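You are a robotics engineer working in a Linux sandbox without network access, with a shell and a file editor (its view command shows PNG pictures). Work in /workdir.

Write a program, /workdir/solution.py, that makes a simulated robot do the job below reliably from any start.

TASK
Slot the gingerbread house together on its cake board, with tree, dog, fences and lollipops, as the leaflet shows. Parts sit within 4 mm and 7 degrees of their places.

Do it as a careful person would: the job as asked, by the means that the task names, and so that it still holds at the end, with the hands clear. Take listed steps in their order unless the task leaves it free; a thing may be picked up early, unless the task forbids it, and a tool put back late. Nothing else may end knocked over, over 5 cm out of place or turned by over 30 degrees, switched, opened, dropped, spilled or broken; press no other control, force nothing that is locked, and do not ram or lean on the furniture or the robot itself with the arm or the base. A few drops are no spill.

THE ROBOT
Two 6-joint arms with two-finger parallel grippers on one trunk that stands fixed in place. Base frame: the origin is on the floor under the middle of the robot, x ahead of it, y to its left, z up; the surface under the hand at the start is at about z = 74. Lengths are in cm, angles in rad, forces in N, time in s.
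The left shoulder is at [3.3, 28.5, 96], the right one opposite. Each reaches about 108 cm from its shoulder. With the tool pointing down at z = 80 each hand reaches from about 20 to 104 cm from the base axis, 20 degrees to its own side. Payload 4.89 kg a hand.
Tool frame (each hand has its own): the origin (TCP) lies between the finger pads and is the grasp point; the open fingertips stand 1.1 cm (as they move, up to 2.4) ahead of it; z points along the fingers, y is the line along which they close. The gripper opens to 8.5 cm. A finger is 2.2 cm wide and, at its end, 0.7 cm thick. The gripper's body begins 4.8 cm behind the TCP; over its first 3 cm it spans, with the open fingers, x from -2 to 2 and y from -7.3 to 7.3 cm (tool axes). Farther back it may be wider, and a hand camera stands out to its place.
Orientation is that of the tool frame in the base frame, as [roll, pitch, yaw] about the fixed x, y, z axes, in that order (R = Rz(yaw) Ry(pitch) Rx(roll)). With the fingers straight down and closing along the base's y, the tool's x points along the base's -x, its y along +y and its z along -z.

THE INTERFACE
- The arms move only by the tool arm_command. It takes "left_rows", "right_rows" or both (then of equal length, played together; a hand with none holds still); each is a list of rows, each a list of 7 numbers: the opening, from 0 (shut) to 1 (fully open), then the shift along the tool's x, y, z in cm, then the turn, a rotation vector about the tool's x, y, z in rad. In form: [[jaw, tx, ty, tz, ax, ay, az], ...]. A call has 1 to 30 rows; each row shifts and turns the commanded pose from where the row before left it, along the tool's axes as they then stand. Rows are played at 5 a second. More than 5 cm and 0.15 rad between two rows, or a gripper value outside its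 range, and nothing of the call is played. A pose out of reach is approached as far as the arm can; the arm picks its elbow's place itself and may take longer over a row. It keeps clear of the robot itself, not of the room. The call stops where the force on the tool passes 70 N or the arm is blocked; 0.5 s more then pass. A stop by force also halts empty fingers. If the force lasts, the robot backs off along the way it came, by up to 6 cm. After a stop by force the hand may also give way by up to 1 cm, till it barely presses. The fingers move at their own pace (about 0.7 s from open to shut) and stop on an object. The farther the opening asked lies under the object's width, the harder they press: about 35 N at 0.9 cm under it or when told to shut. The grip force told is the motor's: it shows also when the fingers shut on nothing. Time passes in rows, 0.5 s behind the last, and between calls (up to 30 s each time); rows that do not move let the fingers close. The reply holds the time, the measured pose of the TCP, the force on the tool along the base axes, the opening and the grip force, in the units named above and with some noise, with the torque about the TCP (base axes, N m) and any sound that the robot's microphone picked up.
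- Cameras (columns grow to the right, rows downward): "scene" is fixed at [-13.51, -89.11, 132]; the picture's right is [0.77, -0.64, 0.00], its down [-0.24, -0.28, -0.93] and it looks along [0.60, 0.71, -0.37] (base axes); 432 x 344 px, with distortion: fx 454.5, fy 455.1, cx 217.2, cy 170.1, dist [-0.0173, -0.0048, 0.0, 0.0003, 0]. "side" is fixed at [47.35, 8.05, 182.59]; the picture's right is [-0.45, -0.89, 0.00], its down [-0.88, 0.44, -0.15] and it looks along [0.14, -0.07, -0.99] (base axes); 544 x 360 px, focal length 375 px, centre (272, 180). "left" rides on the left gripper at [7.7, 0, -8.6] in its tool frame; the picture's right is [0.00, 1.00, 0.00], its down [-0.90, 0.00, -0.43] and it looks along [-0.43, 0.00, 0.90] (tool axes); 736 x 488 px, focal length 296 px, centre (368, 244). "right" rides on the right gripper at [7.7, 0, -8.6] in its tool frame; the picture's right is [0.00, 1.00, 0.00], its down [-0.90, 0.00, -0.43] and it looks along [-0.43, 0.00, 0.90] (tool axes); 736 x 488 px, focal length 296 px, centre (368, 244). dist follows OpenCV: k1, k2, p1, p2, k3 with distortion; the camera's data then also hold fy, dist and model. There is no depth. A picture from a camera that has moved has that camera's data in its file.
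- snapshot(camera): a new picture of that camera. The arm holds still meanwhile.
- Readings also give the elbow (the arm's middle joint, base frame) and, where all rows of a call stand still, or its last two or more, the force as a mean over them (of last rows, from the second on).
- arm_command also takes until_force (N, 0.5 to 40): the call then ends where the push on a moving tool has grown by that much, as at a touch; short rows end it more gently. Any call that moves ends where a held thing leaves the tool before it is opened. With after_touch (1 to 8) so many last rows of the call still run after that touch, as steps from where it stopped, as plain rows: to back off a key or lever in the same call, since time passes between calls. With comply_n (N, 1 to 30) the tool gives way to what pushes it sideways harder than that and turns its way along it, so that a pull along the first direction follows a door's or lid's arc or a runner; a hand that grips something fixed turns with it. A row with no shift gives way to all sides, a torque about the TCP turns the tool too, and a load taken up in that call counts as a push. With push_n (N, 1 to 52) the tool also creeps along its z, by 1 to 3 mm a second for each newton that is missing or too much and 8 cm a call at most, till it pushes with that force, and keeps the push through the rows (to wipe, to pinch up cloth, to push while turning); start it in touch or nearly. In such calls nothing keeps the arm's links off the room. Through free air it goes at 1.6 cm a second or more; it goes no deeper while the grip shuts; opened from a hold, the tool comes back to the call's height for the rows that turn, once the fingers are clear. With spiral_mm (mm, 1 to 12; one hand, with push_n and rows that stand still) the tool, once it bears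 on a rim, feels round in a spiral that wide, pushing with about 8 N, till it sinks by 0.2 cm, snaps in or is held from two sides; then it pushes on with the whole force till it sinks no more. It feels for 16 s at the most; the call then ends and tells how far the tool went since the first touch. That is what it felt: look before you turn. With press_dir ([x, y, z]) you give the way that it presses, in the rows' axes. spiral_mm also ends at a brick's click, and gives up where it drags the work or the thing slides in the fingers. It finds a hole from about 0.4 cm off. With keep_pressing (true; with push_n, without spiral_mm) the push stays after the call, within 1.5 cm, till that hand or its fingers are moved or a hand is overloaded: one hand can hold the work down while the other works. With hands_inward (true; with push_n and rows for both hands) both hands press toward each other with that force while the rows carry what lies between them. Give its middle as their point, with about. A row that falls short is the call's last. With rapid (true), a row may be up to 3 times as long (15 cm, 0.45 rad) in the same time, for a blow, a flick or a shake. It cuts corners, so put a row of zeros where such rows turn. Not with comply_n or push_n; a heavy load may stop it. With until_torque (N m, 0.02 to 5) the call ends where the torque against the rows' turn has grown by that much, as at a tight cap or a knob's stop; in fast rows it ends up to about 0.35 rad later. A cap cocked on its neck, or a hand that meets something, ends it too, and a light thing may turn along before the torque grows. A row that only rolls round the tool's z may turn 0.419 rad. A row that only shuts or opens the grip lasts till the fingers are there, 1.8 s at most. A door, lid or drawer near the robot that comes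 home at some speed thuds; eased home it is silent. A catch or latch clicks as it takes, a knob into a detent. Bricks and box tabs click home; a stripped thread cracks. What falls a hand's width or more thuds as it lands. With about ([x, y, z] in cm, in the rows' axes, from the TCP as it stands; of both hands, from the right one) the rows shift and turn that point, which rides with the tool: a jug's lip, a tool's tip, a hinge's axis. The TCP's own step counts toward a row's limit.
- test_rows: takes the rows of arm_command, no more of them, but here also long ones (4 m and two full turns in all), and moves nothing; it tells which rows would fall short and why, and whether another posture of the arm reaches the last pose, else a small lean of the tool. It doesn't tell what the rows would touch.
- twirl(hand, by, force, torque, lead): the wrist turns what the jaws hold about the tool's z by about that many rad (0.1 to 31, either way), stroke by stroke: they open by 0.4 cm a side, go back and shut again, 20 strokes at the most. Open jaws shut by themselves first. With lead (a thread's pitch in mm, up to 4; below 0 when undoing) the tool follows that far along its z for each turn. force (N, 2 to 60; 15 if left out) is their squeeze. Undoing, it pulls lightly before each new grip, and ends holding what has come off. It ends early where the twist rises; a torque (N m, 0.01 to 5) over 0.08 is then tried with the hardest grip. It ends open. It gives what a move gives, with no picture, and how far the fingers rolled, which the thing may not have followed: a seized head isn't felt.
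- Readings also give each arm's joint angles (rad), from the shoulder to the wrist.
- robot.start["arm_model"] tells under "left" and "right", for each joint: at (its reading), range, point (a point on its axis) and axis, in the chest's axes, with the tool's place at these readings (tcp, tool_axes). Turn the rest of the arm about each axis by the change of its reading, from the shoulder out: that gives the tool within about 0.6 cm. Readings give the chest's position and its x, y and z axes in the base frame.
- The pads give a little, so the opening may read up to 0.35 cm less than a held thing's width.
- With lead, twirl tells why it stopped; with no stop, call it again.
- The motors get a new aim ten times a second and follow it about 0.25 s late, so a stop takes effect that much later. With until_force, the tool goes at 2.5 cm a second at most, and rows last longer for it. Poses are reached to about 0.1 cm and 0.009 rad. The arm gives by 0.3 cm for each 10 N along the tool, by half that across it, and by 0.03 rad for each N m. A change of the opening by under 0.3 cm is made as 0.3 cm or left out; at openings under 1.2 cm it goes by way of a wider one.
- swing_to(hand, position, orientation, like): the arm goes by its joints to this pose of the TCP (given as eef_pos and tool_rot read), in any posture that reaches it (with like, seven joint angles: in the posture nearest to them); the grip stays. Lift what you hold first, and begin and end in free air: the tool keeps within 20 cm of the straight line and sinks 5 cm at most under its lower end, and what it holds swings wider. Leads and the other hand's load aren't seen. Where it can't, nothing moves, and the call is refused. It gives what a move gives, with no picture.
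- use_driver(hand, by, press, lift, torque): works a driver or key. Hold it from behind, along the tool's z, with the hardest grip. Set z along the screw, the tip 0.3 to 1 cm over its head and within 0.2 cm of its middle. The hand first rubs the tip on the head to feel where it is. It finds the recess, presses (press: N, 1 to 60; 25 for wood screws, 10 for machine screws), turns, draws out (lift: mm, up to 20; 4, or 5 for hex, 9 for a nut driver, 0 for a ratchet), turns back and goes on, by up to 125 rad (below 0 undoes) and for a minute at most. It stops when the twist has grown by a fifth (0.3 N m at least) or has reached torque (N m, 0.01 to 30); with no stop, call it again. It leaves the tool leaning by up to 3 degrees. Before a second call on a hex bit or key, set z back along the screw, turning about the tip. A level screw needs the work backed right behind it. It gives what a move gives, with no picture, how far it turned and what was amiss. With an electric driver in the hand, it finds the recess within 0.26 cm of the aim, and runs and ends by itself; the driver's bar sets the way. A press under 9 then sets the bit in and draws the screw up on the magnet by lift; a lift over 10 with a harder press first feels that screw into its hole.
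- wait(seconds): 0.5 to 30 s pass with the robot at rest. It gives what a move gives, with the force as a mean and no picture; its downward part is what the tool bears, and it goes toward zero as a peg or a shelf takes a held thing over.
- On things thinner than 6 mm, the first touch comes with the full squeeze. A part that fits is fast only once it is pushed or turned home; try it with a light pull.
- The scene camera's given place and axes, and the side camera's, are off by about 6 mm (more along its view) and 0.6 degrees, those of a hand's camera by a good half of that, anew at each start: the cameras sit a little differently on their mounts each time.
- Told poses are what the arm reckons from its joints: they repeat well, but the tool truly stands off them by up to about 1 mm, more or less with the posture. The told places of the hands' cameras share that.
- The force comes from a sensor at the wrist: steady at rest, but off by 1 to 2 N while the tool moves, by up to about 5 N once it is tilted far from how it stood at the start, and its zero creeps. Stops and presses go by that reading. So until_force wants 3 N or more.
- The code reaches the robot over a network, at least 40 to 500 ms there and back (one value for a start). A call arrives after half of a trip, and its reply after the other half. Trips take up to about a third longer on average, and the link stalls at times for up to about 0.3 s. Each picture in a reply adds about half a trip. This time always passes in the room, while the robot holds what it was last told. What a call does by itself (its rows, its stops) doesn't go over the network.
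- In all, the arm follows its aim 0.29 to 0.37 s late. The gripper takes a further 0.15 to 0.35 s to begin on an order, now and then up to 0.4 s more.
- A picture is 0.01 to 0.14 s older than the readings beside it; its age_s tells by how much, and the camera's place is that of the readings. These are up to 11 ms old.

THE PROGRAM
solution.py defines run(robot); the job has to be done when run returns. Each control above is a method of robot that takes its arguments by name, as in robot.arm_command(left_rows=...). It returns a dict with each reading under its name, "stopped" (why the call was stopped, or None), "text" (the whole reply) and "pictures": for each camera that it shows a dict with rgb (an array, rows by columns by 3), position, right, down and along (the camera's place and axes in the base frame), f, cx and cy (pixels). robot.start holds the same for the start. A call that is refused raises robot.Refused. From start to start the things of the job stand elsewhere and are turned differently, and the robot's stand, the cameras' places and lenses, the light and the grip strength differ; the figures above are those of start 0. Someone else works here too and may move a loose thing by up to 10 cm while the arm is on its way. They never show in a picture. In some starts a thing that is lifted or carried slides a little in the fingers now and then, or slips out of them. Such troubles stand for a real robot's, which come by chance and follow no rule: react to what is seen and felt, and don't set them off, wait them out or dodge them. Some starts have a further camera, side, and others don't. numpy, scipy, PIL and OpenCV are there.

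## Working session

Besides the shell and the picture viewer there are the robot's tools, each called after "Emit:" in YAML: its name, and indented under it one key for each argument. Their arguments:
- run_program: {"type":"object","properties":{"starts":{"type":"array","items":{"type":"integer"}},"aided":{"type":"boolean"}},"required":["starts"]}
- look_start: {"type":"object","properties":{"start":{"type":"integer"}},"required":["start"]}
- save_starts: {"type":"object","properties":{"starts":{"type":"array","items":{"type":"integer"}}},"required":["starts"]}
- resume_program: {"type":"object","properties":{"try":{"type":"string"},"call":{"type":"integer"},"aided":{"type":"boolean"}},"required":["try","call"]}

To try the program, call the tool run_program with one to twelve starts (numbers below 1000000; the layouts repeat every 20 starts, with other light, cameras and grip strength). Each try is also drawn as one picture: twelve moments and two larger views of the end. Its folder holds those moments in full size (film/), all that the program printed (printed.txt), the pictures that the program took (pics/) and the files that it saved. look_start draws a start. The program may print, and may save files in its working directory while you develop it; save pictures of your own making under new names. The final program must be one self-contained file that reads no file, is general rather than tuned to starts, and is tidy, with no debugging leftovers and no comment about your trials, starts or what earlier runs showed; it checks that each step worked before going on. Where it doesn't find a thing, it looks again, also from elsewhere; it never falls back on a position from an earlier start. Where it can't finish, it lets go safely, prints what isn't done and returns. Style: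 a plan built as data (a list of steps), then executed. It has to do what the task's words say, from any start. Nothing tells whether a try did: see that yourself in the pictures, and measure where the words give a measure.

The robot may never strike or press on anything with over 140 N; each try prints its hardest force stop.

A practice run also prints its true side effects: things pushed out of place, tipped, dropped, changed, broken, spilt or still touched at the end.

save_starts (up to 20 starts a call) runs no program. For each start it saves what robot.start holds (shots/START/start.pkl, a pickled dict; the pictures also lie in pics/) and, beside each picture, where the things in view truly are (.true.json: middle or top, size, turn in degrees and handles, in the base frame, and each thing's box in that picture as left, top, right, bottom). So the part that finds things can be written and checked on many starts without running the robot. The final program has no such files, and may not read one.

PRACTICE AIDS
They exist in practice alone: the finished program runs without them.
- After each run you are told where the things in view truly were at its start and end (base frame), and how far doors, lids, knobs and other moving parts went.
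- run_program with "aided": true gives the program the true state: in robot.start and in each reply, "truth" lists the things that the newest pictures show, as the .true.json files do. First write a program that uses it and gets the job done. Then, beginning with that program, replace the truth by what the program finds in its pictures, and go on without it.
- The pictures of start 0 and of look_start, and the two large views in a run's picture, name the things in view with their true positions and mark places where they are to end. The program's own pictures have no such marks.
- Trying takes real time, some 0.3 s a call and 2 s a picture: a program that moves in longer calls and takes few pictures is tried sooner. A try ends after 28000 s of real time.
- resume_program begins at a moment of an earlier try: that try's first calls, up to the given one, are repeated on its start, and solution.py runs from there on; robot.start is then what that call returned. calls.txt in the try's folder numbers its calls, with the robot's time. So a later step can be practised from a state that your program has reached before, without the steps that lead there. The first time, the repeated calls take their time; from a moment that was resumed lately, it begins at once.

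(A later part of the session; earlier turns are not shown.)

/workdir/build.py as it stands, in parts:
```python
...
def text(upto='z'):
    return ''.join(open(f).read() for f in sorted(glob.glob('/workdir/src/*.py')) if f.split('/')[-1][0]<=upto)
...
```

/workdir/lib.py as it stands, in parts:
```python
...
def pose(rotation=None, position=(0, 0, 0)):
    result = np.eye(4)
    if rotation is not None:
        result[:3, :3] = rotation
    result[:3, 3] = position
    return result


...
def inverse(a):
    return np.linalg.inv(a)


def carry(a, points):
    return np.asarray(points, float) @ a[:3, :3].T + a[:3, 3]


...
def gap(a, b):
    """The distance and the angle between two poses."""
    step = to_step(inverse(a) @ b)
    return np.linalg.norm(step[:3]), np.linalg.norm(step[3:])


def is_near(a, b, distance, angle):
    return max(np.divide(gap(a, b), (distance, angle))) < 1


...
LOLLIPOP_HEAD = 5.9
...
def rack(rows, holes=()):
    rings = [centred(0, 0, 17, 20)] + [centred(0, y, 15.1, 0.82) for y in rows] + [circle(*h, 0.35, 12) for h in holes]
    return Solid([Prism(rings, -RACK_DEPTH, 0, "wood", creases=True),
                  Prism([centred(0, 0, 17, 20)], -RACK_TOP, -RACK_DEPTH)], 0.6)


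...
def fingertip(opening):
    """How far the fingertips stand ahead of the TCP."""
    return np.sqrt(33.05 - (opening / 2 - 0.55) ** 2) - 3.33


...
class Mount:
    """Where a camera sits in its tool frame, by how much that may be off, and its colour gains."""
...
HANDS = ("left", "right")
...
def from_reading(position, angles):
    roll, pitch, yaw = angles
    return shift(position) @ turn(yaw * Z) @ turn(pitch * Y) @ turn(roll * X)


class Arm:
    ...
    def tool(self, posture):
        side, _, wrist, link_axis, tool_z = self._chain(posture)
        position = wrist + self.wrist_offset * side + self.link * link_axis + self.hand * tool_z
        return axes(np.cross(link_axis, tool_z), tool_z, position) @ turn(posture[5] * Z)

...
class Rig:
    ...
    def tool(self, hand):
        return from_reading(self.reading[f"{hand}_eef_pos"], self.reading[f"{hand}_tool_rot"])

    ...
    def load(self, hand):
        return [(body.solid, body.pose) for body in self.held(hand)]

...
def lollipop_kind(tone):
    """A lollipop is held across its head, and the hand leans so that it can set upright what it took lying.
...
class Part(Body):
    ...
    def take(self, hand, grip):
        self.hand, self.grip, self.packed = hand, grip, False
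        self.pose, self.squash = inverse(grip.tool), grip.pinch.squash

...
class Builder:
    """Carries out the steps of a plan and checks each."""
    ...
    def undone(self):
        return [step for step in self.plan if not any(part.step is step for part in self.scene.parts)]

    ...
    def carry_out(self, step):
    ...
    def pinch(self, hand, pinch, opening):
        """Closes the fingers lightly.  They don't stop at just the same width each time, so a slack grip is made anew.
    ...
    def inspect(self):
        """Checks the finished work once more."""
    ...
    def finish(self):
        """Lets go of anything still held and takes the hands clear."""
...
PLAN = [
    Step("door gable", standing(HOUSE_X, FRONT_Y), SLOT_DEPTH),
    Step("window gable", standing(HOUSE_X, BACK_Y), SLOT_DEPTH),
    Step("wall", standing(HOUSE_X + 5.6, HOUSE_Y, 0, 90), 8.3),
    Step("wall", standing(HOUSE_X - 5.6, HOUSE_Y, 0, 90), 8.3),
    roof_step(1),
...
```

View /workdir/pics/a.png

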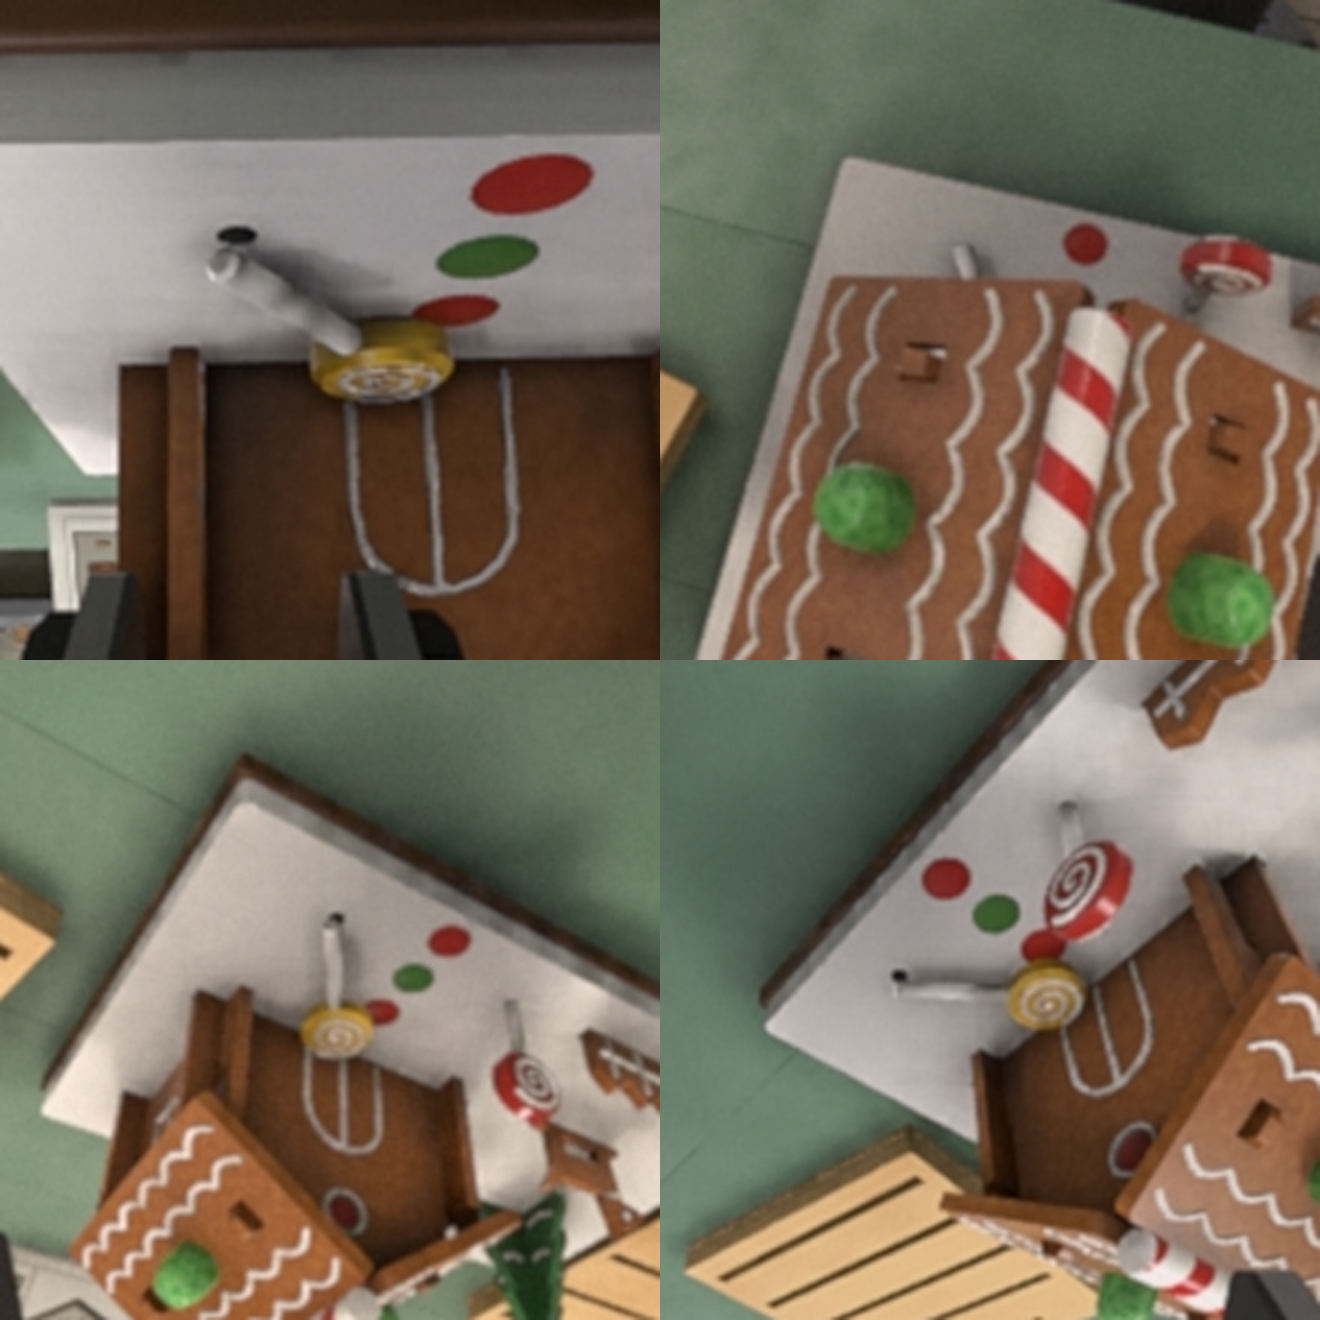

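```bash
cd /workdir && sed -n '1,/^class Clues/p' src/c_vision.py
```

```text
# --------------------------------------------------------------- pictures

# For each tone, boxes of hue (degrees), saturation and brightness as a multiple of the table's.
WHITE = ((-99, 399), (-1, 0.11), (0.85, 9))
TONES = {
    "biscuit": [((14, 31), (0.15, 2), (0.1, 9))],
    "wood": [((31, 64), (0.27, 0.64), (0.35, 9))],
    "fir": [((76, 140), (0.30, 2), (0.1, 1.6))],
    "white": [WHITE],
    "red": [((-30, 13), (0.22, 2), (0.2, 9))],
    "yellow": [((41, 66), (0.36, 2), (0.5, 9)), ((38, 66), (0.58, 2), (0.1, 9))],
    "stem": [((-99, 399), (-1, 0.11), (0.7, 9)), ((15, 80), (-1, 0.22), (0.7, 9)), ((175, 260), (-1, 0.25), (0.6, 9))],
    "mint": [WHITE, ((-30, 16), (0.05, 2), (0.3, 9))],
    "paper": [((-99, 399), (-1, 0.10), (0.6, 9)), ((0, 80), (-1, 0.16), (0.8, 9))],
    "table": [((92, 155), (0.11, 0.29), (0.25, 1.7))],
}
SOFTNESS = np.float32([2.5, 0.035, 0.15])
TABLE_COLOUR = np.float32([0.866, 1.07, 0.882])
CONTRASTS = np.float32([[1, 0, 0.12], [-1, -0.7, 0.22], [0, 0.7, 0.06]])
GAMMA = 2.2


def shades(colours):
    """Hue, saturation and brightness of balanced colours."""
    result = cv2.cvtColor(np.float32(colours).reshape(1, -1, 3), cv2.COLOR_RGB2HSV).reshape(colours.shape)
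    result[..., 0] = (result[..., 0] + 60) % 360 - 60
    return result


def likeness(shade, tone):
    """How well shades match a tone, from 0 to 1."""
    within = [(np.minimum(shade - low, high - shade) / SOFTNESS).min(-1)
              for low, high in np.float32(TONES[tone]).transpose(0, 2, 1)]
    return np.clip(0.5 + np.max(within, 0) / 2, 0, 1)


@dataclass(eq=False)
class Mount:
    """Where a camera sits in its tool frame, by how much that may be off, and its colour gains."""
    pose: np.ndarray
    margin: float = 0.9
    gains: np.ndarray = None

    def balance(self, pictures):
        """Sets the gains so that the green table in these pictures gets its own colour."""
        colours = np.vstack([np.float32(rgb[::4, ::4]).reshape(-1, 3) for rgb in pictures])
        hue, saturation, brightness = shades(colours).T
        green = (np.abs(hue - 125) < 45) & (np.abs(saturation - 0.2) < 0.1) & (brightness > 60)
        self.gains = TABLE_COLOUR / (np.median(colours[green], 0) if green.any() else 130 * TABLE_COLOUR)


class View:
    """One picture of a hand camera, with the state of both hands at that moment."""

    def __init__(self, hand, picture, tools, openings, mount):
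        self.hand, self.tools, self.openings, self.mount = hand, tools, openings, mount
        self.focal, self.centre = picture["f"], np.array([picture["cx"], picture["cy"]]) - 0.5
        self.rgb = np.asarray(picture["rgb"])
        self.size = np.array(self.rgb.shape[1::-1])
        self.error = np.eye(4)

    def light(self):
        """The picture in linear light, balanced and a little smoothed."""
        return cv2.GaussianBlur(np.float32((self.rgb + 1.0) * self.mount.gains) ** GAMMA, (0, 0), 0.6)

    def shade(self):
        return shades(self.light ** (1 / GAMMA))

    @property
    def camera(self):
        return self.tools[self.hand] @ self.error @ self.mount.pose

    def where(self, body):
        """The body's pose in the base frame when the picture was taken."""
        if body.hand is None:
            return body.pose
        tool = self.tools[body.hand] @ (self.error if body.hand == self.hand else np.eye(4))
        return tool * (1, body.squash, 1, 1) @ body.pose

    def pixels(self, seen):
        """Pixels of points that are given in the camera's frame."""
        return seen[..., :2] / np.maximum(seen[..., 2:], 1e-3) * self.focal + self.centre

    def project(self, points):
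        return self.pixels(carry(inverse(self.camera), points))

    def rays(self, pixels):
        flat = (np.asarray(pixels, float) - self.centre) / self.focal
        return np.concatenate([flat, np.ones_like(flat[..., :1])], -1) @ self.camera[:3, :3].T

    def on_level(self, pixels, height):
        rays, eye = self.rays(pixels), self.camera[:3, 3]
        return eye + rays * (height - eye[2]) / np.minimum(rays[..., 2:], -1e-3)

    def framed(self, pixels, border=3):
        return ((pixels > border) & (pixels < self.size - 1 - border)).all(-1)

    def grippers(self):
        return [Body(gripper(self.openings[hand], self.mount.margin if hand == self.hand else 0.25), np.eye(4),
                     hand=hand) for hand in self.tools]

    def cast(self, rays, bodies):
        """For each ray from the camera, its run to the first body that it meets and the tone there."""
        run, tones = np.full(len(rays), np.inf), np.full(len(rays), "table", "U8")
        directions = unit(rays)
        for body in bodies:
            into = inverse(self.where(body))
            eye, local = carry(into, self.camera[:3, 3]), rays @ into[:3, :3].T
            ahead = body.solid.middle - eye
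            beside = ahead @ ahead - np.maximum(directions @ into[:3, :3].T @ ahead, 0) ** 2
            near = np.flatnonzero(beside < body.solid.radius ** 2 + 0.5)
            for prism in body.solid.prisms if len(near) else ():
                hits = prism.first_hit(eye, local[near])
                closer = hits < run[near]
                run[near[closer]], tones[near[closer]] = hits[closer], prism.tone or ""
        return run, tones


def sample(image, pixels, border=cv2.BORDER_REPLICATE):
    return cv2.remap(image, pixels.astype(np.float32), None, cv2.INTER_LINEAR, borderMode=border)


def visible_edges(view, body, others):
    """Indices of the body's edge points that the view should show against another tone."""
    solid = body.solid
    into_camera = inverse(view.camera) @ view.where(body)
    points, first, second = solid.edges[:, :3], solid.edges[:, 6:9], solid.edges[:, 9:12]
    to_eye = unit(inverse(into_camera)[:3, 3] - points)
    a, b = (first * to_eye).sum(1), (second * to_eye).sum(1)
    crease = solid.edges[:, 12] > 0
    seen = carry(into_camera, points)
    index = np.flatnonzero(np.where(crease, a > 0.15, (a > 0) != (b > 0)) & (seen[:, 2] > 2)
                           & view.framed(view.pixels(seen), 5))
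    if not len(index):
        return index
    blockers = [other for other in others if other is not body] + view.grippers()
    pixels, normals, lengths = edge_pixels(view, body, index)
    depth = seen[index, 2]
    lifted = carry(view.where(body), points[index] + 0.04 * (first[index] + second[index]))
    own_run, _ = view.cast(lifted - view.camera[:3, 3], [body])
    run, tones = view.cast(view.rays(np.vstack([pixels - 2 * normals, pixels + 2.5 * normals])), blockers)
    behind_run, behind = view.cast(view.rays(pixels + 2.5 * normals), [body])
    (inner_run, outer_run), outer = run.reshape(2, -1), tones[len(index):]
    outer = np.where(behind_run < outer_run, behind, outer)
    clear = (own_run > 1) & (np.minimum(inner_run, outer_run) > depth - 0.25) & (lengths > 0.25)
    return index[clear & (crease[index] | (outer != solid.tones[index]))]


def edge_pixels(view, body, index):
    """Pixels of edge points, the outward normals there and how much the edges are foreshortened."""
    edges = body.solid.edges[index]
    into_camera = inverse(view.camera) @ view.where(body)
    seen = carry(into_camera, edges[:, :3])
    pixels = view.pixels(seen)
    along = view.pixels(carry(into_camera, edges[:, :3] + 0.01 * edges[:, 3:6])) - pixels
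    outward = edges[:, 9:12] + edges[:, 6:9] * (edges[:, 12:] == 0)
    out = view.pixels(carry(into_camera, edges[:, :3] + 0.01 * outward)) - pixels
    normals = unit(along[:, ::-1] * (1, -1))
    normals *= np.where((normals * out).sum(1) < 0, -1, 1)[:, None]
    return pixels, normals, np.linalg.norm(along, axis=1) * seen[:, 2] / (0.01 * view.focal)


def find_edges(view, pixels, normals, tones, creases, reach):
    """Searches along the normals for where each tone ends.  Returns the offsets and their strengths."""
    offsets = np.arange(-reach - 3, reach + 3.01, 0.5)
    light = sample(view.light, pixels[:, None] + offsets[:, None] * normals[:, None])
    colours = light ** (1 / GAMMA)
    inner = shades((colours[:, :-12] + 2 * colours[:, 2:-10]) / 3)
    outer = shades((colours[:, 12:] + 2 * colours[:, 10:-2]) / 3)
    change = np.log((colours[:, 3:-9] + 0.03) / (colours[:, 9:-3] + 0.03)) @ CONTRASTS
    strength = np.linalg.norm(change, axis=2)
    score = np.tanh(strength / 0.25)
    for tone in np.unique(tones):
        rows = tones == tone
        darker = np.clip(np.log(inner[rows, :, 2] / outer[rows, :, 2]) / 0.25, 0, 1)
        score[rows] *= likeness(inner[rows], tone)
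        if tone != "stem":
            score[rows] *= np.maximum(1 - likeness(outer[rows], tone), darker * creases[rows, None])
    best = np.argmax(score * (1 + 0.3 * strength.clip(0, 1)) * (1 - 0.4 * (offsets[6:-6] / reach) ** 2), 1)
    rows = np.arange(len(pixels))
    centre = best + 6
    direction = light[rows, centre - 4] - light[rows, centre + 4]
    window = light[rows[:, None], centre[:, None] + np.arange(-6, 7)]
    profile = (window * direction[:, None]).sum(2)
    slope = np.maximum(profile[:, :-2] - profile[:, 2:], 0)
    peak = np.argmax(slope[:, 2:-2], 1) + 2
    slope = np.maximum(slope - 0.4 * slope[rows, peak][:, None], 0) * (np.abs(np.arange(11) - peak[:, None]) <= 3)
    middle = (slope * (np.arange(11) - 5)).sum(1) / np.maximum(slope.sum(1), 1e-9)
    return offsets[centre] + middle / 2, score[rows, best]


@dataclass
class Match:
    """How many of a body's edge points should show, and how many of them were found in place."""
    expected: int = 0
    found: int = 0

    @property
    def share(self):
        return self.found / max(self.expected, 1)


def fit(views, free, others=(), reaches=(8, 4, 2), loose_views=None, mounts=None):
    """Moves bodies until their edges lie on those in the pictures.

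    `free` maps each body to the doubt of its pose, `loose_views` does so for the
    hands' poses in the views and `mounts` for the cameras in the hands.  Returns
    a Match for each body.
    """
    unknowns = ([(body, "pose", weights) for body, weights in free.items()]
                + [(view, "error", weights) for view, weights in (loose_views or {}).items()]
                + [(mount, "pose", weights) for mount, weights in (mounts or {}).items()])
    columns = {id(owner): slice(6 * k, 6 * k + 6) for k, (owner, _, _) in enumerate(unknowns)}
    first = [getattr(owner, name) for owner, name, _ in unknowns]
    prior = block_diag(*[weights for _, _, weights in unknowns])
    bodies = list(free) + [body for body in others if body not in free]
    matches = {}
    for reach in reaches:
        found = []
        matches = {body: Match() for body in free}
        for view, body in itertools.product(views, free):
            index = visible_edges(view, body, bodies)
            if len(index):
                pixels, normals, _ = edge_pixels(view, body, index)
                offsets, scores = find_edges(view, pixels, normals, body.solid.tones[index],
                                             body.solid.edges[index, 12] > 0, reach)
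                good = scores > 0.2
                matches[body].expected += len(index)
                found.append((view, body, body.solid.edges[index[good], :3],
                              (pixels + offsets[:, None] * normals)[good], normals[good], scores[good]))
        for scale in (reach, reach / 2, max(reach / 4, 0.5), max(reach / 4, 0.5)):
            matrix = prior.copy()
            vector = -prior @ np.concatenate([to_step(inverse(start) @ getattr(owner, name))
                                              for start, (owner, name, _) in zip(first, unknowns)])
            for match in matches.values():
                match.found = 0
            for view, body, points, targets, normals, scores in found:
                residuals, jacobian = _linearise(view, body, points, targets, normals, columns, len(prior))
                weights = scores / (1 + (residuals / scale) ** 2) ** 2
                matrix += jacobian.T @ (jacobian * weights[:, None])
                vector -= jacobian.T @ (residuals * weights)
                matches[body].found += int((np.abs(residuals) < 1.2).sum())
            step = np.linalg.solve(matrix, vector)
            for owner, name, _ in unknowns:
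                setattr(owner, name, getattr(owner, name) @ from_step(step[columns[id(owner)]]))
    return matches


def _linearise(view, body, points, targets, normals, columns, count):
    into_camera = inverse(view.camera) @ view.where(body)
    seen = carry(into_camera, points)
    residuals = ((view.pixels(seen) - targets) * normals).sum(1)
    slope = np.c_[normals, -(normals * seen[:, :2]).sum(1) / seen[:, 2]] * view.focal / seen[:, 2:]
    jacobian = np.zeros((len(points), count))

    def enter(owner, frame, sign):
        if id(owner) in columns:
            local = slope @ frame[:3, :3]
            jacobian[:, columns[id(owner)]] = sign * np.c_[local, np.cross(carry(inverse(frame), seen), local)]

    enter(body, into_camera, 1)
    enter(view.mount, np.eye(4), -1)
    if body.hand != view.hand:
        enter(view, inverse(view.mount.pose), -1)
    return residuals, jacobian


class Clues:
```

```bash
cd /workdir && for d in runs/02[0-4]* runs/030*; do echo "$(basename $d): $(grep -v 'finished' $d/printed.txt | sort | uniq -c | sed 's/^ *//' | cut -c1-70 | tr '\n' ';' | cut -c1-330)"; done
```

```text
020_start10: 1 Not done: peppermint stick, forked tree half, pointed tree half, dog;1 Stopping: the peppermint stick can't be set in;12 peppermint stick: no grip takes the peppermint stick to its seat;
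020_start12: 1 forked tree half: the forked tree half hasn't gone home;1 pointed tree half: the right hand didn't get there: it fell short;2 red lollipop: no grip takes the red lollipop to its seat;1 red lollipop: the right hand met something on its way to the red lol;1 wall: the wall has slid in the fingers;
020_start13: 1 dog: the dog hasn't gone home;8 roof panel: the right hand didn't get there: it fell short;1 yellow lollipop: the right hand didn't get hold of the yellow lollip;
020_start15: 1 Not done: red lollipop, yellow lollipop;1 Stopping: the red lollipop can't be set in;2 forked tree half: the right hand didn't get hold of the forked tree ;3 red lollipop: the left hand didn't get hold of the red lollipop;1 red lollipop: the red lollipop can't be made out in the fingers;1 red lollipop: the red lollipop hasn't 
020_start19: 1 Not done: roof panel, peppermint stick;1 Stopping: the roof panel can't be set in;1 forked tree half: the forked tree half isn't where it was;7 forked tree half: the forked tree half wasn't found;1 forked tree half: the right hand didn't get there: it fell short;1 peppermint stick: the peppermint stick isn't in its seat;8 roof
020_start2: 1 roof panel: the roof panel didn't come up;1 wall: the wall isn't in its seat;
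020_start4: 1 pointed tree half: the left arm can't make way;1 the yellow lollipop isn't in its seat;1 window gable: the window gable doesn't go in;1 yellow lollipop: the yellow lollipop hasn't gone home;
020_start8: 1 red lollipop: the red lollipop isn't where it was;1 roof panel: the left hand didn't get there: it fell short;1 wall: the wall isn't where it was;2 window gable: the window gable doesn't go in;
021_start12: 1 0 door g l 0.6 0.68/2.6 (0.1) 0.68/4.2 (0.0) 0.68/5.2 (0.0);1 1 window l 0.58 0.68/5.6 (0.1) 0.68/5.6 (0.1) 0.68/6.0 (0.1);1 10 roof p r 1.7 1.96/13.2 (0.1) 1.96/11.7 (0.0) 1.96/10.7 (0.1);1 12 yellow r 2.8 2.81/0.1 (0.0) 2.83/0.0 (0.1) 2.83/0.7 (0.0);1 13 pepper r 1.15 1.32/10.3 (0.0) 1.32/6.1 (0.0) 1.32/10.4 (0.1);1 2 wall l
021_start15: 1 0 door g l 0.6 0.66/2.1 (0.1) 0.66/2.2 (0.0) 0.66/2.5 (0.1);1 1 window l 0.58 0.66/2.0 (0.0) 0.66/2.2 (0.0) 0.66/1.5 (0.0);1 10 roof p r 1.7 1.95/6.5 (0.0) 1.95/6.7 (0.1) 1.95/6.6 (0.0);1 11 red lo r 2.86 2.96/1.5 (0.1) 2.96/1.9 (0.0) 2.96/2.5 (0.1);1 12 yellow r 2.8 3.08/0.6 (0.3) 2.92/2.2 (0.1) 2.92/2.2 (0.1);1 13 pepper r 1
022_start15: 1 2 wall 1.9 0.62 |0: 2 3 2 2 |0.12: 3 2 1 2 |0.25: 2 13 14 14 |0.4: 3;1 2 wall 1.9 0.65 |0: 2 14 1 2 |0.12: 3 2 3 1 |0.25: 3 14 3 2 |0.4: 4 ;1 4 forked 1.9 0.62 |0: 2 2 2 2 |0.12: 2 2 2 2 |0.25: 2 14 13 14 |0.4:;1 4 forked 1.9 0.65 |0: 14 0 1 2 |0.12: 3 2 2 1 |0.25: 3 2 14 13 |0.4:;1 5 pointe 1.9 0.62 |0: 3 2 2 2 |0.12: 3 1 2 2
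022_start4: 1 2 wall 1.9 0.62 |0: 1 2 4 5 |0.12: 6 6 6 6 |0.25: 6 6 6 6 |0.4: 6 6 ;1 2 wall 1.9 0.65 |0: 30 2 0 0 |0.12: 1 1 1 2 |0.25: 2 1 2 0 |0.4: 29 ;1 4 forked 1.9 0.62 |0: 0 2 4 5 |0.12: 5 5 6 6 |0.25: 6 6 6 6 |0.4: 6 ;1 4 forked 1.9 0.65 |0: 28 1 0 0 |0.12: 0 0 0 0 |0.25: 2 0 1 1 |0.4: 3;1 5 pointe 1.9 0.62 |0: 2 4 5 6 |0.12: 6 6 6 5
023_start15: 1 2 wall (0.62,) 2(0.7) 3(0.82) 3 3 3 3 3 3;1 2 wall (0.8, 0.62) 1>10(0.62) 1>11(0.62) 0>10 1>10 1>10 1>21 2>10 1>;1 2 wall (0.9, 0.62) 0>14(0.62) 0>4(0.74) 0>2 0>3 0>3 0>11 0>4 0>15;1 2 wall (0.95, 0.62, 'ramp') 11(0.62) 3(0.82) 16 4 3 4 3 4;1 2 wall (1.25, 0.62) 0>3(0.82) 0>14(0.62) 0>3 0>2 0>3 0>15 0>4 0>14;1 2 wall (1.6, 1.2
024_start0: 1 Not done: yellow lollipop;1 Stopping: the yellow lollipop can't be set in;12 yellow lollipop: no grip takes the yellow lollipop to its seat;
024_start1: 1 red lollipop: the red lollipop isn't where it was;
024_start3: 1 peppermint stick: the peppermint stick isn't where it was;
024_start5: 1 Not done: roof panel, peppermint stick, forked tree half, pointed tr;1 Stopping: the roof panel can't be set in;11 roof panel: the roof panel can't be made out in the fingers;1 roof panel: the roof panel didn't come up;
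024_start6: 
024_start7: 1 peppermint stick: the peppermint stick can't be made out in the fing;1 peppermint stick: the peppermint stick didn't come up;1 red lollipop: the left hand didn't get hold of the red lollipop;3 red lollipop: the red lollipop hasn't gone home;3 red lollipop: the red lollipop isn't in its seat;2 red lollipop: the red lollipop isn
030_start0: 1 yellow lollipop: no grip had room to take the yellow lollipop to its;
030_start11: 
030_start14: 1 pointed tree half: the pointed tree half wasn't found;1 pointed tree half: the right hand didn't get there: stopped in row 2;1 red lollipop: the red lollipop isn't in its seat;1 the pointed tree half has left the fingers;
030_start16: 1 yellow lollipop: the yellow lollipop isn't in its seat;
030_start17: 1 wall: the wall isn't in its seat;1 yellow lollipop: the yellow lollipop hasn't gone home;
030_start18: 1 yellow lollipop: the right hand met something on its way to the yell;
030_start5: 1 wall: the wall isn't in its seat;
030_start9: 1 Not done: yellow lollipop;1 Stopping: the yellow lollipop can't be set in;1 the yellow lollipop has left the fingers;10 yellow lollipop: no grip had room to take the yellow lollipop to it;1 yellow lollipop: the yellow lollipop hasn't gone home;
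```

```bash
cd /workdir && for r in 030_start5 030_start17; do n=$(grep -n "is_seated wall" runs/$r/trace.txt | cut -d: -f1); for k in $n; do if sed -n "$((k+2))p" runs/$r/trace.txt | grep -q False; then m=$(head -$k runs/$r/trace.txt | grep -n "set_in wall" | tail -1 | cut -d: -f1); sed -n "$((m-1)),$((k+14))p" runs/$r/trace.txt | cut -c1-170 | awk '/rot/{if(c++%3)next}1'; break; fi; done; echo ======; done
```

```text
[170]  chain  l:w0.7:0.0+0.0 l/0:w0.7:0.1+0.0 cpu 0.2
[170]  set_in wall
[180]   has_moved cake board
[180]    fit [43, 44, 45] cake board 611/613=1.00 [-0.01 0.04 0.02][-0. -0. 0.]
[180]    -> False
[180]   gauge wall
[180]    fit [43, 44, 45] wall 261/329=0.79 [-0.06 -0.14 0.04][-0.8 0.2 -0.2]
[180]    -> vs truth [-0.09 -0.01  0.01] tilt 0
[180]   line_up
[180]    fit [43, 44, 45] wall 260/328=0.79 [-0.  -0.01 -0.05][-0.1 -0.2 -0. ] cake board 609/611=1.00 [-0.01 0.04 0.01][-0. -0. 0.]
[180]    -> vs truth [-0.1   0.   -0.04] tilt 0
[180]   lower wall
    -0.02  0.07  8.47 rot [ 0.15  0.08 -0.22] F [0.1 0.2 0.3] g 3.7
    -0.08  0.02  8.40 rot [-0.08  0.25 -0.22] F [-0.2 -0.  -0.3] g 3.4
    -0.07  0.02  7.54 rot [-0.08  0.25 -0.22] F [-0.3 -0.5  0.1] g 3.9
    -0.06  0.01  6.63 rot [-0.08  0.25 -0.22] F [-0.3 -0.3 -0.6] g 4.0
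    -0.07  0.03  5.73 rot [-0.08  0.25 -0.22] F [-0.1 -0.2 -0.4] g 4.0
    -0.06  0.02  4.81 rot [-0.08  0.25 -0.22] F [ 0.2 -0.4 -0.5] g 3.6
    -0.09  0.05  3.93 rot [-0.08  0.25 -0.22] F [ 0.1  0.5 -0.5] g 4.5
    -0.03  0.06  3.04 rot [-0.08  0.25 -0.22] F [-0.4  0.2  0.1] g 3.4
    -0.04  0.07  2.15 rot [-0.08  0.25 -0.22] F [ 0.2 -0.7  0.5] g 4.1
    -0.09  0.09  1.23 rot [-0.08  0.25 -0.22] F [ 0.4  0.6 -0.2] g 3.7
    -0.07  0.13  0.35 rot [-0.08  0.25 -0.22] F [ 0.3 -0.1 -0.3] g 3.9
[221]   gauge wall
[221]    fit [46, 47] wall 68/82=0.83 [-0.09 0.03 0.25][ 0.2 1.7 -0.3]
[221]    -> vs truth [-0.04 -0.02  0.03] tilt 0
[223]   -> True
[228]  fit [48, 49] cake board 520/527=0.99 [-0.06 0.01 0.01][-0. -0. -0.]
[228]  is_seated wall
[228]   fit [48, 49] wall 149/154=0.97 [-0.05 0.29 -0.13][ 0.7 -0.  0. ]
[228]   -> False vs truth [-0.11 -0.05 -0.01] tilt 0
[230]  fit [48, 49, 50] cake board 809/821=0.99 [ 0.01 -0.01 -0. ][-0. 0. 0.]
[230]  is_seated wall
[230]   fit [48, 49, 50] wall 162/168=0.96 [-0.03 0.25 -0.12][ 0.6 -0.1 0.2]
[230]   -> True vs truth [-0.12 -0.05 -0.02] tilt 0
[230] carry_out wall t=592 cpu=101
[230]  locate wall
[235]   has_moved house rack
[235]    fit [51, 52] house rack 530/578=0.92 [-0.03 0.02 -0.01][0. 0. 0.]
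[235]    -> False
[235]   fit [51, 52] house rack 533/579=0.92 [-0.03 0.02 -0. ][0. 0. 0.]
[235]   fit [51, 52] wall 158/195=0.81 [-0.  -0.01 -0. ][-0.2 0.1 -0.2]
[235]   -> [62.71 27.47 77.91] vs truth [ 0.01 -0.03 -0.09] tilt 0
======
[242]  chain  l:w0.7:0.0+0.0 l/0:w0.7:0.0+0.0 cpu 0.1
[242]  set_in wall
[250]   has_moved cake board
[250]    fit [53, 54, 55] cake board 632/660=0.96 [-0.  0.02 -0.01][-0. -0. 0.]
[250]    -> False
[250]   gauge wall
[250]    fit [53, 54, 55] wall 281/341=0.82 [-0.1  0.1  0.07][ 1.2 0.1 -0. ]
[250]    -> vs truth [-0.06  0.   -0.01] tilt 1
[250]   line_up
[250]    fit [53, 54, 55] wall 287/339=0.85 [ 0.  0.01 -0.01][ 0.2 0.1 -0. ] cake board 634/661=0.96 [-0.  0.02 -0.01][0. 0. 0.]
[250]    -> vs truth [-0.06  0.   -0.02] tilt 1
[250]   lower wall
    -0.01 -0.01  8.46 rot [0.14 0.09 0.09] F [0.3 0.5 0.9] g 4.2
    -0.00 -0.02  7.59 rot [0.14 0.09 0.09] F [ 0.6 -0.3  0.7] g 4.5
    -0.01 -0.03  6.68 rot [0.14 0.09 0.09] F [-0.1  0.1  0.7] g 3.9
     0.07 -0.05  5.76 rot [0.14 0.09 0.09] F [0.4 0.2 0.3] g 3.2
     0.03 -0.09  4.87 rot [0.14 0.09 0.09] F [-0.   0.1  1. ] g 4.4
     0.03 -0.09  3.95 rot [0.14 0.09 0.09] F [-0.3  0.4  0.2] g 3.9
     0.02 -0.10  3.09 rot [0.14 0.09 0.09] F [-0.1 -0.   0.3] g 4.0
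     0.05 -0.13  2.22 rot [0.14 0.09 0.09] F [0.4 0.7 0.6] g 4.2
     0.08 -0.19  1.23 rot [0.14 0.09 0.09] F [0.2 1.8 1. ] g 3.5
     0.06 -0.20  0.41 rot [0.14 0.09 0.09] F [0.8 0.8 1.3] g 3.6
[284]   gauge wall
[284]    fit [56, 57] wall 68/81=0.84 [-0.03 -0.  0.09][ 0. -0.2 -0. ]
[284]    -> vs truth [-0.01  0.07 -0.03] tilt 0
[286]   -> True
[291]  fit [58, 59] cake board 329/332=0.99 [ 0.01 -0.02 -0.01][-0. 0. -0.]
[291]  is_seated wall
[291]   fit [58, 59] wall 108/127=0.85 [ 0.04 -0.33 -0.06][-2.1 -0.1 0. ]
[291]   -> False vs truth [-0.05  0.14  0.01] tilt 2
[293]  fit [58, 59, 60] cake board 500/503=0.99 [-0.01 0.01 -0.01][ 0. -0. 0.]
[293]  is_seated wall
[293]   fit [58, 59, 60] wall 181/201=0.90 [ 0.04 -0.33 -0.05][-1.8 -0. -0. ]
[293]   -> False vs truth [-0.05  0.15  0.  ] tilt 2
[295]  fit [58, 59, 60, 61] cake board 730/733=1.00 [0.01 0.  0. ][-0. -0. -0.]
[295]  is_seated wall
[295]   fit [58, 59, 60, 61] wall 243/285=0.85 [ 0.05 -0.31 -0.05][-1.9 -0.1 -0. ]
[295]   -> False vs truth [-0.05  0.14  0.01] tilt 2
[295]  recover
[295]  locate wall
[299]   fit [62, 63] wall 60/62=0.97 [ 0.08 -0.3 -0.2 ][-1.3 0. -0.8]
[299]   -> [73.13  2.02 79.91] vs truth [ 0.03 -0.08 -0.19] tilt 2
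======
```

```bash
cd /workdir && cat build.py && sed -n '/^def doubt/,/^def /p;/^class Body/,$p' src/a_geometry.py | head -70; sed -n '/^def clearance/,/^$/p' src/a_geometry.py
```

```text
import glob,sys
def text(upto='z'):
    return ''.join(open(f).read() for f in sorted(glob.glob('/workdir/src/*.py')) if f.split('/')[-1][0]<=upto)
if __name__=='__main__':
    t=text()
    open('/workdir/lib.py','w').write(t)
    for extra in sys.argv[1:]: t+='\n\n'+open(extra).read()
    open('/workdir/solution.py','w').write(t)
def doubt(sizes, frame=np.eye(4)):
    """The weights for a pose that may be off by so much along and about the axes of a frame fixed to it."""
    back = frame[:3, :3].T
    scaled = np.block([[back, back @ np.cross(frame[:3, 3], np.eye(3))], [0 * back, back]]) / np.c_[list(sizes)]
    return scaled.T @ scaled


# ----------------------------------------------------------------- solids

FLAT = np.eye(3)
UPRIGHT = np.column_stack([X, Z, -Y])
SIDEWAYS = np.column_stack([Y, Z, X])


def box(x0, x1, y0, y1):
class Body:
    """A solid somewhere: in the base frame, or in the tool frame of the hand that holds it.

    Between the fingers a soft thing is squashed to a share of its size.
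    """
    solid: Solid
    pose: np.ndarray
    name: str = ""
    hand: str = None
    squash: float = field(default=1.0, kw_only=True)

    @property
    def middle(self):
        return carry(self.pose, self.solid.middle)

    def level_doubt(self, *sizes):
        """The doubt along and about the base's axes, at the body's middle."""
        return doubt(sizes, inverse(self.pose) @ shift(self.middle))


def clearance(first, first_pose, second, second_pose, within=3.0):
    """The gap between two solids, told exactly up to `within`; below zero they overlap."""
    relative = inverse(second_pose) @ first_pose
    apart = np.linalg.norm(carry(relative, first.middle) - second.middle) - first.radius - second.radius
    if apart > within:
        return within
    return min(within, second.distance(carry(relative, first.skin), within).min(),
               first.distance(carry(inverse(relative), second.skin), within).min())
def clearance(first, first_pose, second, second_pose, within=3.0):
    """The gap between two solids, told exactly up to `within`; below zero they overlap."""
    relative = inverse(second_pose) @ first_pose
    apart = np.linalg.norm(carry(relative, first.middle) - second.middle) - first.radius - second.radius
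    if apart > within:
        return within
    return min(within, second.distance(carry(relative, first.skin), within).min(),
               first.distance(carry(inverse(relative), second.skin), within).min())
```

```bash
cd /workdir && cat > mkres.py <<'EOF'
"""mkres.py RUN CALL [extra.py]: solution.py that goes on from that call of a devrun try with the state as believed then"""
import sys,pickle,base64,glob,zlib,numpy as np
from build import text
run,call=sys.argv[1],int(sys.argv[2]); d=glob.glob(f'/workdir/runs/{run}')[0]
L=pickle.load(open(d+'/log.pkl','rb'))
k=min([i for i,l in enumerate(L) if l['call']>call] or [len(L)-1]) if '+' in sys.argv else max(i for i,l in enumerate(L) if l['call']<=call)
st=pickle.load(open(f"/workdir/shots/{int(d.split('start')[1])%20}/start.pkl",'rb'))
ls=lambda x: x.tolist() if isinstance(x,np.ndarray) else x
cams={h:{n:ls(v) for n,v in [l for l in L if l['hand']==h][-1].items() if n in('mount','nominal','gains','f')} for h in('left','right')}
state=dict(cams=cams,bodies=[tuple(map(ls,b)) for b in L[k]['bodies']],arm_model=st['arm_model'],strength=float([x for x in open(d+'/trace.txt').read().split('full_grip')[1].split('->')[1].split()][0]) if 'full_grip' in open(d+'/trace.txt').read() else 30)
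t=text()+'\n\n'+open('devrun.py').read()+'\nimport json\n_STATE=json.loads(%r)\n'%__import__('json').dumps(state,default=ls)+open('devres.py').read()
for e in sys.argv[3:]:
    if e!='+': t+='\n\n'+open(e).read()
open('/workdir/lib.py','w').write(text()); open('/workdir/solution.py','w').write(t); print('view',k,'call',L[k]['call'],[(b[1],b[3]) for b in L[k]['bodies'] if b[3]])
EOF
cat > devres.py <<'EOF'
def _restore(robot):
    s=dict(robot.start); s['arm_model']=_STATE['arm_model']; s['pictures']={}
    for h,c in _STATE['cams'].items():
        C=from_reading(s[h+'_eef_pos'],s[h+'_tool_rot'])@np.array(c['nominal'])
        s['pictures'][h]=dict(rgb=np.zeros((488,736,3),np.uint8),f=c['f'],cx=368,cy=244,down=C[:3,1],along=C[:3,2],position=C[:3,3])
    robot.start=s; b=Builder(robot,PLAN); sc=b.scene; b.strength=dict.fromkeys(HANDS,_STATE['strength'])
    for h,c in _STATE['cams'].items(): b.rig.mounts[h]=Mount(np.array(c['mount']),.15,np.float32(c['gains']))
    allb=[sc.board,sc.leaflet]+sc.racks+sc.parts
    sc.table=cv2.convexHull(np.float32([(38,-56),(38,56),(125,56),(125,-56)]))
    for i,n,p,hd,known in _STATE['bodies']:
        x=allb[i]; x.pose=np.array(p); x.name=n; x.hand=hd
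        if known: b.rig.bodies.append(x)
    for p in sc.parts:
        if p.pose is None: continue
        if p.hand:
            q=p.pose; g=min(p.kind.grips,key=lambda g:np.dot(gap(g.tool,inverse(q)),(1,3))); p.take(p.hand,replace(g,tool=inverse(q)))
            b.rig.order[p.hand]=g.pinch.width-g.pinch.under; continue
        if p.rack and not is_near(p.pose,p.rack.pose@p.slot,1,4): p.packed=False
        for st in PLAN:
            if st.part==p.name and np.linalg.norm((sc.board.pose@st.seat-p.pose)[:3,3])<.7: p.step=st
    return b
def _go(b):
    for step in b.undone(): b.carry_out(step)
    b.inspect()
def _run(robot):
    b=_restore(robot)
    try: _go(b)
    except Trouble as e: print('Stopping',e)
    b.finish(); print('undone',[s.part for s in b.undone()])
EOF
python3 - <<'EOF'
from lib import *
k=lollipop_kind('red'); out={}
for g in k.grips:
    P=carry(inverse(g.tool),LOLLIPOP_HEAD*Z+np.outer((-.3,-.15,0,.15,.3),Y))
    b=np.minimum(1.1-abs(P[:,0]),fingertip(3)-P[:,2]).max()
    r=[]
    for s in (.3,.6,.9):
        P=carry(inverse(g.tool),(LOLLIPOP_HEAD+s)*Z+np.outer((-.3,-.15,0,.15,.3),Y)); r.append(round(float(np.minimum(1.1-abs(P[:,0]),fingertip(3)-P[:,2]).max()),2))
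    if g.tool[2,2]<-.3: out[(g.firm,int(np.degrees(np.arccos(-g.tool[2,2]))),round(float(b),2),*r)]=1
print(*sorted(out),sep='\n')
EOF
```

```text
(True, 0, 0.85, 1.1, 1.1, 1.1)
(True, 19, 0.85, 1.1, 1.1, 1.1)
(True, 19, 0.89, 1.07, 1.1, 1.06)
(True, 27, 0.89, 1.07, 1.08, 1.04)
(True, 36, 0.28, 0.45, 0.27, 0.09)
(True, 39, 0.85, 1.08, 1.1, 1.1)
(True, 40, 0.28, 0.46, 0.29, 0.12)
(True, 40, 0.9, 1.05, 1.07, 0.88)
(True, 43, 0.89, 1.08, 1.05, 1.07)
(True, 43, 0.9, 1.05, 1.1, 0.91)
(True, 45, 0.34, 0.4, 0.19, -0.03)
(True, 48, 0.34, 0.41, 0.21, 0.01)
(True, 51, 0.28, 0.47, 0.35, 0.22)
(True, 54, 0.39, 0.36, 0.12, -0.12)
(True, 54, 0.9, 1.07, 1.05, 1.02)
(True, 56, 0.39, 0.38, 0.15, -0.08)
(True, 57, 0.34, 0.45, 0.29, 0.12)
(True, 63, 0.39, 0.42, 0.23, 0.05)
(True, 65, 0.46, 0.32, 0.05, -0.22)
(True, 66, 0.46, 0.34, 0.08, -0.18)
(True, 71, 0.46, 0.38, 0.17, -0.03)
```

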